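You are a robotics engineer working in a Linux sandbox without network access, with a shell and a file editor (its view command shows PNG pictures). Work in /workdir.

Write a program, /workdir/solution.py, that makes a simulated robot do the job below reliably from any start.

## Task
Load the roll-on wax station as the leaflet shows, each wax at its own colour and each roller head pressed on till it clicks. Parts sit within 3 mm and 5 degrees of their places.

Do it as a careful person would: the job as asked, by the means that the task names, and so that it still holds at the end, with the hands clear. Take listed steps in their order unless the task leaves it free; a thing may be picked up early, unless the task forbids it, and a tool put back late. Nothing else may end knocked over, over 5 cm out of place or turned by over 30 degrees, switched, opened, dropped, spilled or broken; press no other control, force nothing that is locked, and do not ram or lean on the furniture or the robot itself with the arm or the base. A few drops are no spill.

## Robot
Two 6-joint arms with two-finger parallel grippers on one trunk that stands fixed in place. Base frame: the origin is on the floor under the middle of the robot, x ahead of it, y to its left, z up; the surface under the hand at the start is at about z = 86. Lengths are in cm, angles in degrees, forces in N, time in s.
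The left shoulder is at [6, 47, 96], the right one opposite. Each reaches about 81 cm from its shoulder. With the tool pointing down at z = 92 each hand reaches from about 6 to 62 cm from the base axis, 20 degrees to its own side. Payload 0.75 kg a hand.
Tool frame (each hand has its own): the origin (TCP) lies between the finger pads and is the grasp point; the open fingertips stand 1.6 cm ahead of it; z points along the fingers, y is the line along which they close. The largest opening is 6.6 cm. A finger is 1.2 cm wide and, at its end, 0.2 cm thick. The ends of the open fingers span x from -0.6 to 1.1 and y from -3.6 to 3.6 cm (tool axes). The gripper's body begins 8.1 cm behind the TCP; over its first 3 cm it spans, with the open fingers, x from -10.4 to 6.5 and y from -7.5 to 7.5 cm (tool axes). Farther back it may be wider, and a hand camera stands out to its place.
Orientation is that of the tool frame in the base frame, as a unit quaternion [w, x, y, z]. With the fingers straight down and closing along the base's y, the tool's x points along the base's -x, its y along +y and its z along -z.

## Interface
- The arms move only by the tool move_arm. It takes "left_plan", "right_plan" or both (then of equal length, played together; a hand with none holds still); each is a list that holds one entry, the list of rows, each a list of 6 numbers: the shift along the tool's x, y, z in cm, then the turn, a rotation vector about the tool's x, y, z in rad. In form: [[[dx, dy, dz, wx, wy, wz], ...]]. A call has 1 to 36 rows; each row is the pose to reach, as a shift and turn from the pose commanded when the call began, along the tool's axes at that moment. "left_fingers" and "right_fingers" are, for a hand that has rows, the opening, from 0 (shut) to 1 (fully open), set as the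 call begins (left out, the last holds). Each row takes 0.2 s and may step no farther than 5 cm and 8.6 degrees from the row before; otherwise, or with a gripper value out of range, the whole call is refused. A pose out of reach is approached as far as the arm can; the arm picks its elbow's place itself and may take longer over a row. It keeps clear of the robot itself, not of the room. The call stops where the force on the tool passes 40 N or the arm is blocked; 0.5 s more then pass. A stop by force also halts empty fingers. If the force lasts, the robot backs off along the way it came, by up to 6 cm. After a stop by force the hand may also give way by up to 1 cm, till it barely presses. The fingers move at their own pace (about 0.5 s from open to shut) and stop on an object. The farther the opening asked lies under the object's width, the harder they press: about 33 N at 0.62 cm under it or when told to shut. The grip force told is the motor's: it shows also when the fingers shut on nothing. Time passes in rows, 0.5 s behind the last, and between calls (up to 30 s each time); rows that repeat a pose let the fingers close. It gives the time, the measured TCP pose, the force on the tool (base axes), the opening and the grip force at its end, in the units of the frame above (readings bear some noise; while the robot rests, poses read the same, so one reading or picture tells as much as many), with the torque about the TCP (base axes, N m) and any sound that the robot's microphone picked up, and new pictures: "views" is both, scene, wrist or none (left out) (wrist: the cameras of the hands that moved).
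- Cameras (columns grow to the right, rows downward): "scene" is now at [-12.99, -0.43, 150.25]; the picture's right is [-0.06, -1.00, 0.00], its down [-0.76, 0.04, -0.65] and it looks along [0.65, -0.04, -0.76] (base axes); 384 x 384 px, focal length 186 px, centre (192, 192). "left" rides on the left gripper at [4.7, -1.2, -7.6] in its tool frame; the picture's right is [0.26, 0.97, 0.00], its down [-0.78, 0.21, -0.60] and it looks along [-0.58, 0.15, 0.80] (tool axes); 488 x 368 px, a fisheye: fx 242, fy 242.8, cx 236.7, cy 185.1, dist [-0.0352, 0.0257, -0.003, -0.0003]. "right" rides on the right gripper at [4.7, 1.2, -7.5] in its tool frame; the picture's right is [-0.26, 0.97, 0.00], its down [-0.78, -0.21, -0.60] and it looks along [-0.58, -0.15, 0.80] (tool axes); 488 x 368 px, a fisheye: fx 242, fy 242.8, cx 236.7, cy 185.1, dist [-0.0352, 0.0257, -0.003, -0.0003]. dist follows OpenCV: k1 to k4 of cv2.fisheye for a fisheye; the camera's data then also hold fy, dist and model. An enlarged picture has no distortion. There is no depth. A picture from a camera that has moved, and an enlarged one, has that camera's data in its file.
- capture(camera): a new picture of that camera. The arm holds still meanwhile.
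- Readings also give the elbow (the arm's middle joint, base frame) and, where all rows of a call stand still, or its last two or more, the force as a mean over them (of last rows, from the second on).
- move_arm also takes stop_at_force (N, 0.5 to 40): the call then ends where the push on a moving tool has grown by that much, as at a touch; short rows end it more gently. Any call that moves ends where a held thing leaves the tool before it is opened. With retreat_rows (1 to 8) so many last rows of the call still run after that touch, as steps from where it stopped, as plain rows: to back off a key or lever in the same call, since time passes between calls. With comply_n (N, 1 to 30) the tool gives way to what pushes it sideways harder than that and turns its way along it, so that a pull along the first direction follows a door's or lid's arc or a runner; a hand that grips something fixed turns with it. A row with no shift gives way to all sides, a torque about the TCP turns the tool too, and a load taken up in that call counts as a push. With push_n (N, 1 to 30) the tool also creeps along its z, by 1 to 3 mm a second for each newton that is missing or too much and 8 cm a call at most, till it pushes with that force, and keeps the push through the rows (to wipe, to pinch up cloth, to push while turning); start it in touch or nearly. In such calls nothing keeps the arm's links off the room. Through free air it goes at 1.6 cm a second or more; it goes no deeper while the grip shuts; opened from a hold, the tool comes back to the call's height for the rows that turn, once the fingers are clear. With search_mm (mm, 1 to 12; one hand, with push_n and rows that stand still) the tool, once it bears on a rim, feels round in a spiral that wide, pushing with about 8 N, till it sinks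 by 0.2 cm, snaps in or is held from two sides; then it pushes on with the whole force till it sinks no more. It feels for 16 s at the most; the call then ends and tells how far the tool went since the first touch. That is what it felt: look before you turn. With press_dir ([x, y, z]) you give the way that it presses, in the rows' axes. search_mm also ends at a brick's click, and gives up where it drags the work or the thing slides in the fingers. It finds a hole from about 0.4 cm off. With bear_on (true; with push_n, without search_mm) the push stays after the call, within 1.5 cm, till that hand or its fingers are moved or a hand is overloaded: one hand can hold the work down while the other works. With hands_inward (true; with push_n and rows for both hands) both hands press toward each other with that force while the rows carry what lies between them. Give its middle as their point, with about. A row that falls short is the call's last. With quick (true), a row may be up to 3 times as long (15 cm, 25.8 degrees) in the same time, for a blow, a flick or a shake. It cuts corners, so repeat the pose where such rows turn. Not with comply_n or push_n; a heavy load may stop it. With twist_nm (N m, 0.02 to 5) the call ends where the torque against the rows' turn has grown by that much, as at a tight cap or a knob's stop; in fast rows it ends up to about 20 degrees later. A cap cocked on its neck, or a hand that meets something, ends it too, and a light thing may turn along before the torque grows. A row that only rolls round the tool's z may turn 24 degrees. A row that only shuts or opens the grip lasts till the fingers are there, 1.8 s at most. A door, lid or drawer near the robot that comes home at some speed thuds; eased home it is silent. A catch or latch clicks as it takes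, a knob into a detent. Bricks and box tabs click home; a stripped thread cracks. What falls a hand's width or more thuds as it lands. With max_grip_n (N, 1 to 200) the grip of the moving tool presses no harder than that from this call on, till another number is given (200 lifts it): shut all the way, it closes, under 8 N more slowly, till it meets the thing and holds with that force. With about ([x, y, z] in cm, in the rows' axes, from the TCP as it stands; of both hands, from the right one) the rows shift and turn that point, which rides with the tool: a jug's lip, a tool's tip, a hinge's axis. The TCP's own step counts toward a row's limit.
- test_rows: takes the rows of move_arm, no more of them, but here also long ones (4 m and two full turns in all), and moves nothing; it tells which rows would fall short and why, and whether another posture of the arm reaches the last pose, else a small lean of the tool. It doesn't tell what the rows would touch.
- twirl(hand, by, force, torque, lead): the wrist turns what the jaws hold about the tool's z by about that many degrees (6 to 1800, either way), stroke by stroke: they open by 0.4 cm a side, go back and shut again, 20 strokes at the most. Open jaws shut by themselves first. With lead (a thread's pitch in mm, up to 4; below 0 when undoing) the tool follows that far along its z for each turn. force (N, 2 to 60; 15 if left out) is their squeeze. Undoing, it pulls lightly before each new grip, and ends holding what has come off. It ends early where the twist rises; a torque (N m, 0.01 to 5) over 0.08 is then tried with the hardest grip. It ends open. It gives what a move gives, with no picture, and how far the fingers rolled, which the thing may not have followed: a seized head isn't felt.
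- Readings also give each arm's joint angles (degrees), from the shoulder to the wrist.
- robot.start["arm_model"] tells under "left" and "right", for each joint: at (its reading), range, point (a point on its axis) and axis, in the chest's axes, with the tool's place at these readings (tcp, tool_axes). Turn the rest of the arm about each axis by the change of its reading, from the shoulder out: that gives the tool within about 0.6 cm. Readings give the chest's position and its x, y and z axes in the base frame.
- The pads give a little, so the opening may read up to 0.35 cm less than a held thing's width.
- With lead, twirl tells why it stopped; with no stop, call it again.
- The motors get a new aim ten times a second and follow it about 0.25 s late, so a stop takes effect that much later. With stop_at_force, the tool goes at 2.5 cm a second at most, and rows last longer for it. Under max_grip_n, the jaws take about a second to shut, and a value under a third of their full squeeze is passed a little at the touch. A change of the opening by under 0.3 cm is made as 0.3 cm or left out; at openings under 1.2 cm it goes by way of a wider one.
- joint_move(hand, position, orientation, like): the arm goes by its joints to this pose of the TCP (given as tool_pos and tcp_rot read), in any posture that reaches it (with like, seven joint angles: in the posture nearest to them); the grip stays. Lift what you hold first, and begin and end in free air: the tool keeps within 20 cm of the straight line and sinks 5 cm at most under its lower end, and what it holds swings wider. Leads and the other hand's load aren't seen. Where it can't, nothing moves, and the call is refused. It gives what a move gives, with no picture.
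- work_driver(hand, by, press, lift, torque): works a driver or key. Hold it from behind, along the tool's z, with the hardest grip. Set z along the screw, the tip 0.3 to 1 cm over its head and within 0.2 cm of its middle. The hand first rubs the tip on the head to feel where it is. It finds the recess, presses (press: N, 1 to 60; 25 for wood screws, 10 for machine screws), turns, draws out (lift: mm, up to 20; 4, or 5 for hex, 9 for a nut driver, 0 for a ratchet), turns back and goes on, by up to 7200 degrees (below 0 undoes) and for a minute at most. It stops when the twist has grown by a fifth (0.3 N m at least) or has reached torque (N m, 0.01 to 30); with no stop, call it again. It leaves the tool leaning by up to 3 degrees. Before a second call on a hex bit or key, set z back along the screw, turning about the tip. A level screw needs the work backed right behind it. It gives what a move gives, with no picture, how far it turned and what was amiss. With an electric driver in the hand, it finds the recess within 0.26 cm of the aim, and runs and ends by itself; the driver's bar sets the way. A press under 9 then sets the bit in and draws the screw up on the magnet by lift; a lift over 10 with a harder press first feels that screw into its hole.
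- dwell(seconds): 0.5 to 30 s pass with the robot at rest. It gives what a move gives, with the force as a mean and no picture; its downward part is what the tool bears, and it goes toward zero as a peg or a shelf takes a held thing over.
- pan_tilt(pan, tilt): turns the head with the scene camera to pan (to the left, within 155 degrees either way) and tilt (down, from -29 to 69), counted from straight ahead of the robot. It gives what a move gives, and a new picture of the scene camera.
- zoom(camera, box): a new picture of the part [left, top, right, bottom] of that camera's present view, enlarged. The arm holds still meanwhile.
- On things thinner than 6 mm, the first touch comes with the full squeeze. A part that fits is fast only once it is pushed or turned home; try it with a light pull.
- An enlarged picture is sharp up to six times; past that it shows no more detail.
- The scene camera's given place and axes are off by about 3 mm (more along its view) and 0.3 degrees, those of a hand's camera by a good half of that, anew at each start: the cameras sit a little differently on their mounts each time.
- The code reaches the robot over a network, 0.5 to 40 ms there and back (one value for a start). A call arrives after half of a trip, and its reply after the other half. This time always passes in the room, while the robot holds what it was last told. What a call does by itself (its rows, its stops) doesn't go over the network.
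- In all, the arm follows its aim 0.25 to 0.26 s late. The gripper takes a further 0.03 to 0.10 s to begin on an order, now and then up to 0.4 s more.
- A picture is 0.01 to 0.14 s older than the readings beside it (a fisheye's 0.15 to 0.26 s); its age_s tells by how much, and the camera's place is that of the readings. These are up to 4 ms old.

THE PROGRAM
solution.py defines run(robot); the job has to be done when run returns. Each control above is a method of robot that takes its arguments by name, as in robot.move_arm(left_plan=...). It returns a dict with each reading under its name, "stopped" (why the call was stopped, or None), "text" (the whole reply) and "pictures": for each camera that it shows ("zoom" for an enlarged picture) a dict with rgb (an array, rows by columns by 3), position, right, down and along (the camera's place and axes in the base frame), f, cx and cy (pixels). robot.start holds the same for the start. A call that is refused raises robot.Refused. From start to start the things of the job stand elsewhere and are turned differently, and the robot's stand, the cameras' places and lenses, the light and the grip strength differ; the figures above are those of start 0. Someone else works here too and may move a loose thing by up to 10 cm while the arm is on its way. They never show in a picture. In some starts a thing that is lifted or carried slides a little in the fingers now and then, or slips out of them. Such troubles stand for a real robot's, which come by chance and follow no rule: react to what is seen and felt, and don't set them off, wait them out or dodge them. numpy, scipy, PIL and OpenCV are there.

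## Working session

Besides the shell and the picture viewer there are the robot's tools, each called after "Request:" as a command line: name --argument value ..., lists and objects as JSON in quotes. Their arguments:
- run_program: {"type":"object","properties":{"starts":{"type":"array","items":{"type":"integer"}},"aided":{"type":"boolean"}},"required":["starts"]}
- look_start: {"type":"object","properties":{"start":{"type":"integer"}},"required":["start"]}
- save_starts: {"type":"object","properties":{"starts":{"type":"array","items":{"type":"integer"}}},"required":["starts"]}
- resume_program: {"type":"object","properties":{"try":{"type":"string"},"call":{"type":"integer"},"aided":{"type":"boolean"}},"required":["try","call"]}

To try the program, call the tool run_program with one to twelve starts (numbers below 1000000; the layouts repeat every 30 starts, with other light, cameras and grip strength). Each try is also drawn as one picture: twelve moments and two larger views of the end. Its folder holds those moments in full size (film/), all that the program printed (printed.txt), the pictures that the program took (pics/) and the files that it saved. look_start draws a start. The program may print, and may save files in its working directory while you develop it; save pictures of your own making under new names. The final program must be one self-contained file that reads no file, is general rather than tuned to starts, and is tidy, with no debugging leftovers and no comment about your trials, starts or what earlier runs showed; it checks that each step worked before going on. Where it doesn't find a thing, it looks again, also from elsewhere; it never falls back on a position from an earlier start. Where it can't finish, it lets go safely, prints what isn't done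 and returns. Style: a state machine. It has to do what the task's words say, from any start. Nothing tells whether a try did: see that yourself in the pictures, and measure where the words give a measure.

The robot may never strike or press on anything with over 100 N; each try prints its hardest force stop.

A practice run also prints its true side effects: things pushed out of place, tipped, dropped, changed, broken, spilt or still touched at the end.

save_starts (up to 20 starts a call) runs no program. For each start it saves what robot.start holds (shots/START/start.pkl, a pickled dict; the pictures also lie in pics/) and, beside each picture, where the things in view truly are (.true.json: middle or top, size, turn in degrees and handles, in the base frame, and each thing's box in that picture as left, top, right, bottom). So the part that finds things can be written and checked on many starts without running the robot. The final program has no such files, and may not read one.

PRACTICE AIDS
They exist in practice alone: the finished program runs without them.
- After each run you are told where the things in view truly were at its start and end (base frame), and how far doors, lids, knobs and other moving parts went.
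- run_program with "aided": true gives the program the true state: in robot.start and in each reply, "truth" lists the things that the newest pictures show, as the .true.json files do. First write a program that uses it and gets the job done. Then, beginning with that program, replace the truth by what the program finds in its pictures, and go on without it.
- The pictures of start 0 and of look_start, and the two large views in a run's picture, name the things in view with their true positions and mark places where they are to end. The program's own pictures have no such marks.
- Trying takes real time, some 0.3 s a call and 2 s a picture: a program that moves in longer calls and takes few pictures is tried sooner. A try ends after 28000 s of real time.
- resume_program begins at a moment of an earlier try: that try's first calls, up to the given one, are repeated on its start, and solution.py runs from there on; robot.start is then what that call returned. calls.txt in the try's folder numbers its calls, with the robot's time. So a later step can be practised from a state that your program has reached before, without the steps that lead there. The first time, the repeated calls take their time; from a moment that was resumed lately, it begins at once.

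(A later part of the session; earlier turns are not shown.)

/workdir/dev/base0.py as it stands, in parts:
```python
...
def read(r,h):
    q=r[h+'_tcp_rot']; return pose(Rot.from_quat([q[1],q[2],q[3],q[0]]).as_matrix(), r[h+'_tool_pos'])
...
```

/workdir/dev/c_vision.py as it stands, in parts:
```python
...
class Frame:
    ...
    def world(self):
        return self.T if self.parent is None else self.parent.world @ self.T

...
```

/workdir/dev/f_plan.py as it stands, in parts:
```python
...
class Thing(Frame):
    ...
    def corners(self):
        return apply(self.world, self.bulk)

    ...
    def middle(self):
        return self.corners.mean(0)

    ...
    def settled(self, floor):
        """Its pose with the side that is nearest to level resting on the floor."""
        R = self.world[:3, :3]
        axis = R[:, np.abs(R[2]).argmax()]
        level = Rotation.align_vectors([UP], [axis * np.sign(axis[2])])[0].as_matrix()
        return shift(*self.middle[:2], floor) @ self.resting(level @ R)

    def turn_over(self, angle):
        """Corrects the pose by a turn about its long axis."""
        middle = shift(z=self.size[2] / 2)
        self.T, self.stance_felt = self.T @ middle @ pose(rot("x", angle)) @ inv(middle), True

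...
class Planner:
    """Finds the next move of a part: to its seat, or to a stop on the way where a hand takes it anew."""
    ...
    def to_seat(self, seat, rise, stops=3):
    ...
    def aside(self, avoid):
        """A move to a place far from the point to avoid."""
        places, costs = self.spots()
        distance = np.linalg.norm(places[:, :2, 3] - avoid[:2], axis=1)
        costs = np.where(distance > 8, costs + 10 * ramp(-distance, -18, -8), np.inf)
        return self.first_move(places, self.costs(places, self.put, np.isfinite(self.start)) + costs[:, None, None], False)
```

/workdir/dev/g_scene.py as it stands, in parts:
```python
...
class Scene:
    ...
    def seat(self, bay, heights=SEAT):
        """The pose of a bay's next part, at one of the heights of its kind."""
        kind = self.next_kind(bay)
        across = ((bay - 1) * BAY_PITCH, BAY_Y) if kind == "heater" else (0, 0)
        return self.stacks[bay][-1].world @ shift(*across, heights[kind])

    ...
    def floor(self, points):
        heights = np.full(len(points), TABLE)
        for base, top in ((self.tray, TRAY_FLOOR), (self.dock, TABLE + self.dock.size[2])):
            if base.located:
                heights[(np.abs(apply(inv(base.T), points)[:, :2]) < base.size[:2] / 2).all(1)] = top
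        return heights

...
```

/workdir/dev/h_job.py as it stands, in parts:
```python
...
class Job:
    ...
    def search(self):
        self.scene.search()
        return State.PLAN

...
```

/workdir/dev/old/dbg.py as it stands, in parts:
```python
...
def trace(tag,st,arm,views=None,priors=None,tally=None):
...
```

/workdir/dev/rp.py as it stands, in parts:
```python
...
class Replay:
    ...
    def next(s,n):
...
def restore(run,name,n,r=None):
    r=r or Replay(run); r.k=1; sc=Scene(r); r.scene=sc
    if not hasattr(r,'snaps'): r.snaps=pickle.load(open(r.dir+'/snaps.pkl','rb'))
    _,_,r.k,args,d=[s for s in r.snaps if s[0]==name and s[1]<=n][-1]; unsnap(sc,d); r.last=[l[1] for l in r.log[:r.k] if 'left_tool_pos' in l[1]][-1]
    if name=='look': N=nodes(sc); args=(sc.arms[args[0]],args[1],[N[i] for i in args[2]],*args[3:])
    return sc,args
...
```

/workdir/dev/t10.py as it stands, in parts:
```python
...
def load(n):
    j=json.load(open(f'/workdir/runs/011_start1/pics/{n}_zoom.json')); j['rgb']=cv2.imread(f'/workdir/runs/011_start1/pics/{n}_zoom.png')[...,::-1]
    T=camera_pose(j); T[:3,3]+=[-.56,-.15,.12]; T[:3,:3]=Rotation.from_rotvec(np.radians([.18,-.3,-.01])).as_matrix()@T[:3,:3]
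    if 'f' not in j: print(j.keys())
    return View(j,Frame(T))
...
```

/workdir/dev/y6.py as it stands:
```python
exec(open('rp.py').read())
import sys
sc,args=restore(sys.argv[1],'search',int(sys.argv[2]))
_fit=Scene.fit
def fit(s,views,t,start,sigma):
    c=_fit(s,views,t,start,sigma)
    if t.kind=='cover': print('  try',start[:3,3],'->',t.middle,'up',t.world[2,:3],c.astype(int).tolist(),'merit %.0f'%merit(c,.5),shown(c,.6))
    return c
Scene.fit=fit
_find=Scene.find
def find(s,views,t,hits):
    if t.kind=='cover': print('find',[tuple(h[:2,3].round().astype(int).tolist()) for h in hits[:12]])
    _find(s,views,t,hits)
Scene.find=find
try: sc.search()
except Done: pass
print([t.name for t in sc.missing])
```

View /workdir/v/a.png

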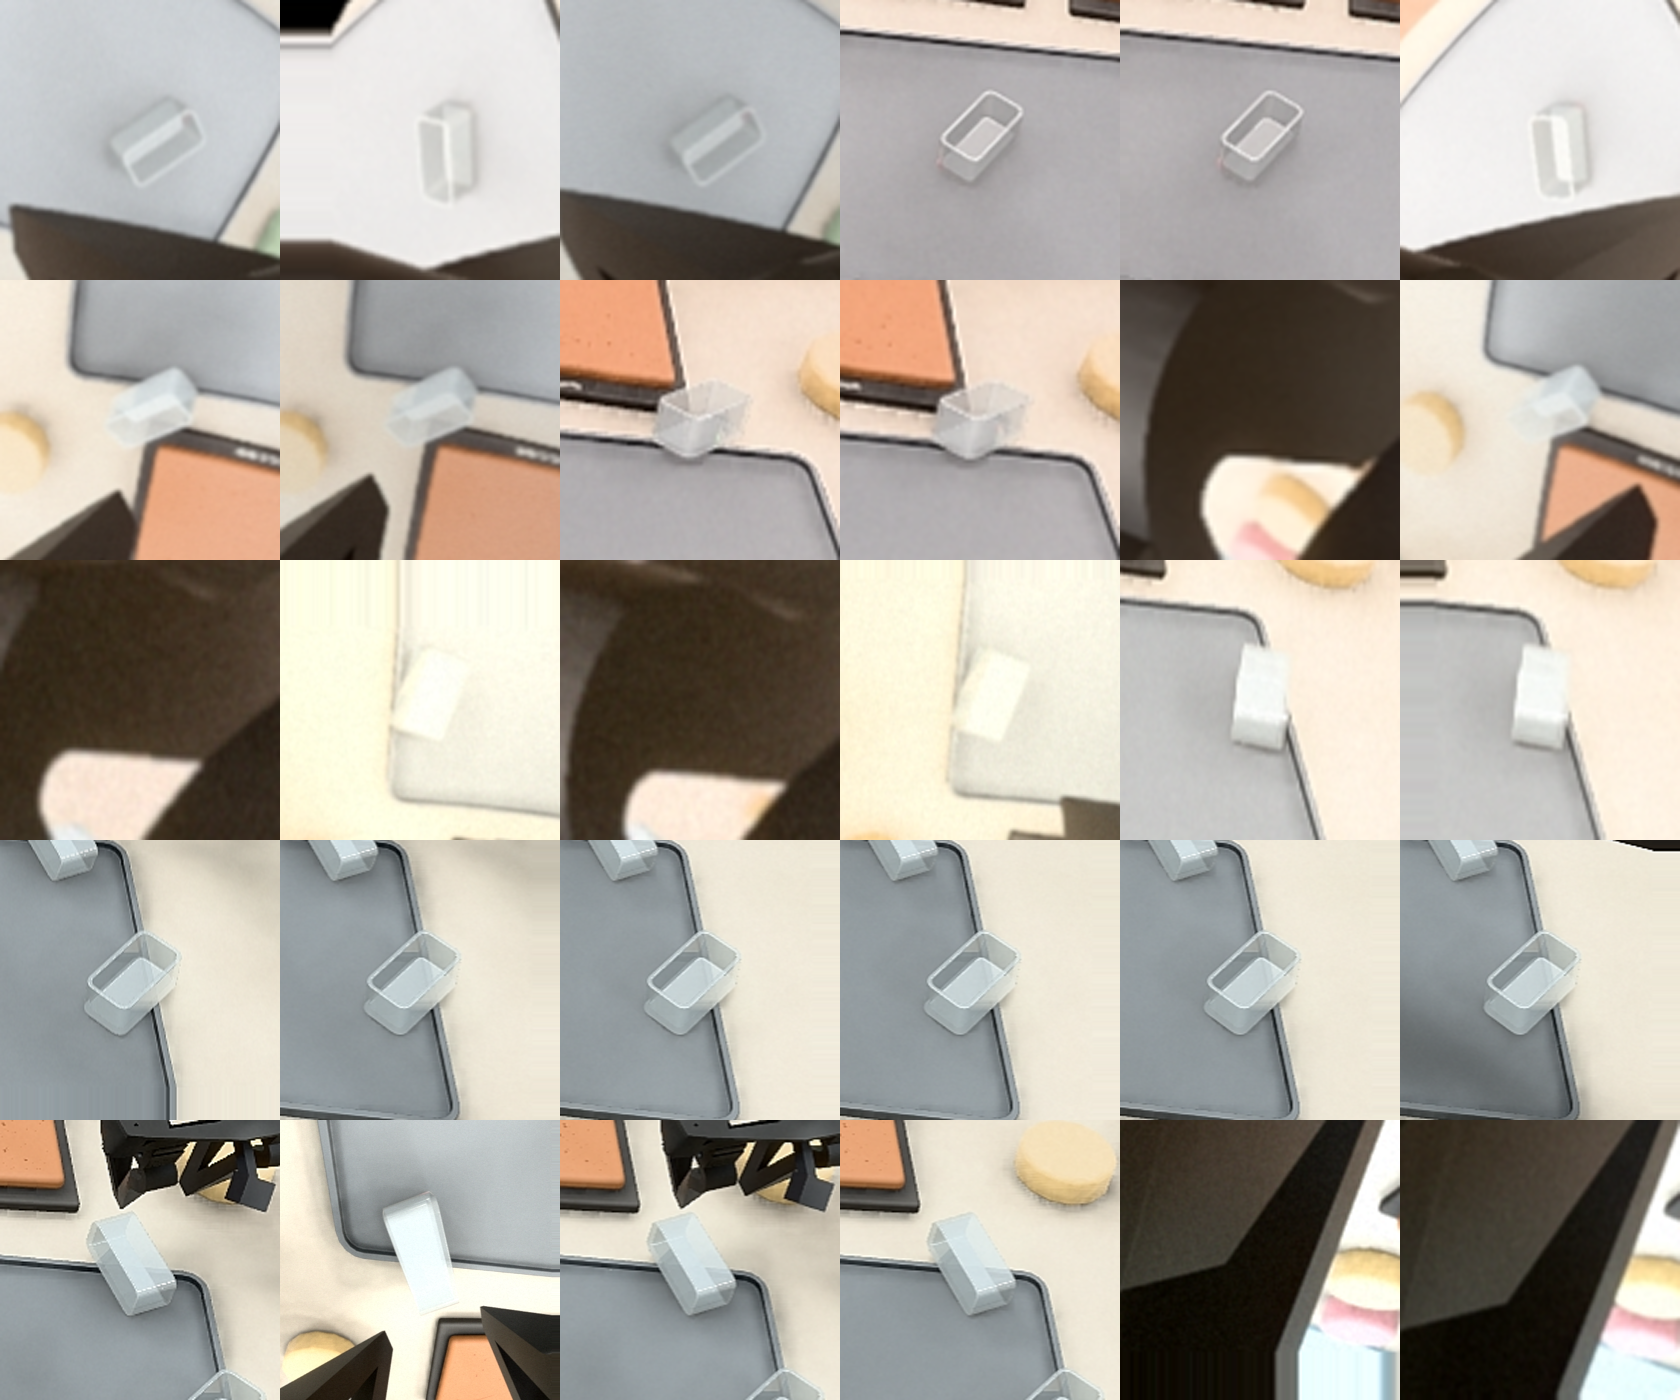

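```bash
cd /workdir; python3 - <<'E'
import glob,re
n=0
for f in sorted(glob.glob('runs/0[12]*/trace.txt')):
    L=open(f).read().split('\n'); n+=1; mv=None
    for i,l in enumerate(L):
        m=re.search(r'MOVE (.*?) (\[.*?\])',l)
        if m: mv=m[1],m[2]
        if 'TROUBLE' in l and 'left the tool' in l:
            fo=next((x for x in L[i:i+25] if 'FOUND' in x),'-')
            print(f.split('/')[1],*mv,'->',fo.split('FOUND')[-1])
print(n)
E
cd dev; export OMP_NUM_THREADS=1; (python3 y6.py 023_start122 211 2>&1 | cut -c1-170 | head -30) & (python3 y6.py 023_start130 184 2>&1 | cut -c1-170 | head -9 > /tmp/o130); wait; cat /tmp/o130
```

```text
015_start1 heater [46.25 -2.94 91.29] ->  heater [46.09 -2.75 91.29] up [0 -.01 1]
016_start14 azulene refill [31.9 3.29 92] ->  azulene refill [31.96 3.81 91.98] up [-0 -0 1]
020_start75 honey refill [32.79 2.06 92.01] ->  honey refill [31.92 9.7 89.12] up [-.99 .05 -.13]
020_start97 rose refill [44.07 -6.71 92] ->  rose refill [43.98 -7.18 92.03] up [-0 0 1]
021_start101 honey refill [27.08 -12.69 92.02] ->  honey refill [27.29 -12.23 92.01] up [-0 -0 1]
021_start105 rose refill [34.75 1.51 92] ->  rose refill [26.56 10.68 87.78] up [.06 .99 -.11]
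023_start131 honey refill [26.8 -14.86 91.99] ->  honey refill [26.49 -15.37 91.97] up [0 0 1]
023_start131 azulene refill [33.28 -10.8 92] ->  azulene refill [26.29 -16.98 87.55] up [-.05 1 .02]
90
find [(30, 2), (23, 46), (30, -2), (30, -8), (22, 15), (30, -1), (30, -5), (30, -4), (20, -8), (23, 15), (22, 15), (20, -7)]
  try [29.88 2.12 86] -> [29.88 1.8 87.28] up [-0 .03 1] [[0, 0], [70, 101], [64, 131], [30, 64], [0, 0], [0, 0], [0, 0]] merit 16 False
  try [23.28 46.12 88.6] -> [23.12 45.97 87.3] up [-0 -0 -1] [[0, 0], [0, 0], [0, 0], [41, 72], [67, 159], [0, 0], [0, 0]] merit -8 False
  try [29.88 -1.84 86] -> [29.93 -1.8 87.34] up [0 .02 1] [[0, 0], [78, 137], [69, 137], [0, 0], [0, 0], [0, 0], [0, 0]] merit 10 False
  try [29.88 -7.56 86] -> [29.88 -7.48 87.3] up [-0 .03 1] [[52, 95], [61, 137], [66, 137], [0, 0], [0, 0], [0, 0], [0, 0]] merit -6 False
  try [22.4 14.88 86] -> [22.76 15.17 87.26] up [.01 -.01 1] [[0, 0], [0, 0], [70, 138], [70, 138], [0, 0], [0, 0], [0, 0]] merit 2 False
  try [29.88 -5.36 86] -> [29.92 -4.93 87.33] up [-0 .02 1] [[28, 57], [60, 137], [56, 137], [0, 0], [0, 0], [0, 0], [0, 0]] merit -22 False
  try [19.76 -7.56 88.6] -> [19.78 -7.32 87.27] up [-0 0 -1] [[51, 93], [73, 138], [53, 138], [0, 0], [0, 0], [0, 0], [0, 0]] merit -5 False
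  try [23.28 14.88 88.6] -> [23.03 15.32 87.29] up [-0 -0 -1] [[0, 0], [0, 0], [68, 139], [56, 139], [0, 0], [0, 0], [0, 0]] merit -15 False
  try [30.74 2.02 87.4] -> [29.69 1.68 87.42] up [-0 1 .01] [[0, 0], [105, 146], [109, 182], [53, 89], [0, 0], [0, 0], [0, 0]] merit 58 True
  try [21.96 44.8 86] -> [21.78 44.37 87.29] up [-.01 -0 1] [[0, 0], [0, 0], [0, 0], [40, 71], [43, 117], [0, 0], [0, 0]] merit -7 False
  try [22.4 20.6 86] -> [22.79 20.77 87.28] up [0 -0 1] [[0, 0], [0, 0], [54, 137], [53, 137], [40, 86], [0, 0], [0, 0]] merit -30 False
  try [24.16 -1.84 88.6] -> [24.16 -1.84 87.26] up [.01 .01 -1] [[0, 0], [67, 145], [65, 145], [0, 1], [0, 0], [0, 0], [0, 0]] merit -13 False
[]
find [(48, -24), (48, -24), (56, -14), (56, -14), (55, -13), (48, -24), (55, -13), (48, -24), (60, -16), (60, -16), (60, -16), (55, -12)]
  try [48.1 -23.97 86.4] -> [48.15 -24.32 87.82] up [-.01 .03 1] [[75, 137], [69, 137], [90, 137], [47, 120]] merit 16 False
  try [55.58 -13.85 86] -> [56.73 -13.9 85.52] up [-.05 .1 .99] [[16, 38], [57, 138], [55, 115], [64, 138]] merit -22 False
  try [60.42 -16.49 86] -> [60.2 -16.33 87.38] up [-0 .01 1] [[49, 71], [73, 138], [60, 137], [55, 138]] merit -5 False
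  try [54.7 -12.09 86.4] -> [56.57 -12.23 85.67] up [-.03 .07 1] [[0, 0], [54, 131], [48, 91], [67, 137]] merit -10 False
  try [56.02 -11.65 86] -> [56.97 -11.62 86.41] up [-.15 -.22 .96] [[0, 0], [28, 138], [18, 71], [36, 131]] merit -34 False
  try [55.58 -16.93 86.4] -> [57.2 -17.05 86.58] up [.05 -.4 .92] [[59, 84], [71, 138], [70, 137], [71, 138]] merit 22 False
  try [61.74 -30.13 86] -> [61.85 -30.32 87.31] up [-0 -0 1] [[43, 137], [44, 137], [31, 131], [60, 138]] merit -50 False
  try [48 39.88 99.97] -> [48 39.89 101.27] up [.01 -0 1] [[0, 0], [0, 0], [0, 0], [0, 0]] merit 0 False
```

```bash
cd /workdir/dev; cat > y8.py <<'E'
exec(open('rp.py').read())
sc,args=restore('021_start93','choose_move',212)
j=Job.__new__(Job); j.scene=sc; j.moved_aside=[]
part=min([p for p in sc.loose if p.kind=='cover'],key=lambda p:abs(p.middle[1]-9))
for ang in (90,90):
    part.turn_over(ang); part.T=part.settled(sc.floor(part.middle[None])[0]); print(part.middle,part.world[2,:3],part.corners[:,2].min())
    m=Planner(sc,part).to_seat(sc.seat(1),3); print(m and (m.cost,m.arm.side,m.grip.width,m.goal[2,:3],m.final))
sc,args=restore('021_start93','check',216); arm=sc.arms[0]; print(arm.load and arm.load.name)
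if arm.load:
    arm.load.turn_over(180); m=Planner(sc,arm.load).aside(sc.dock.middle); print(m and (m.cost,m.goal[:3,3],m.goal[2,:3]))
E
OMP_NUM_THREADS=1 python3 y8.py; cd ..; ./mk.sh a_geom.py b_parts.py c_vision.py d_kin.py e_arm.py f_plan.py g_scene.py h_job.py; python3 -m pyflakes solution.py 2>&1 | head; ./mkd.sh
```

```text
[33.94 9.28 87.8] [-0 1 -0] 86.4
(np.float64(13.041928457225145), 'left', np.float64(5.6), array([0, 1, 0]), False)
[33.94 9.28 87.7] [-0 -0 -1] 86.4
(np.float64(15.672355285025601), 'left', np.float64(5.6), array([0, -1, 0]), False)
cover
(np.float64(0.9740170900938172), array([33.84, 9.49, 89]), array([0, 0, -1]))
python3.13: No module named pyflakes
```

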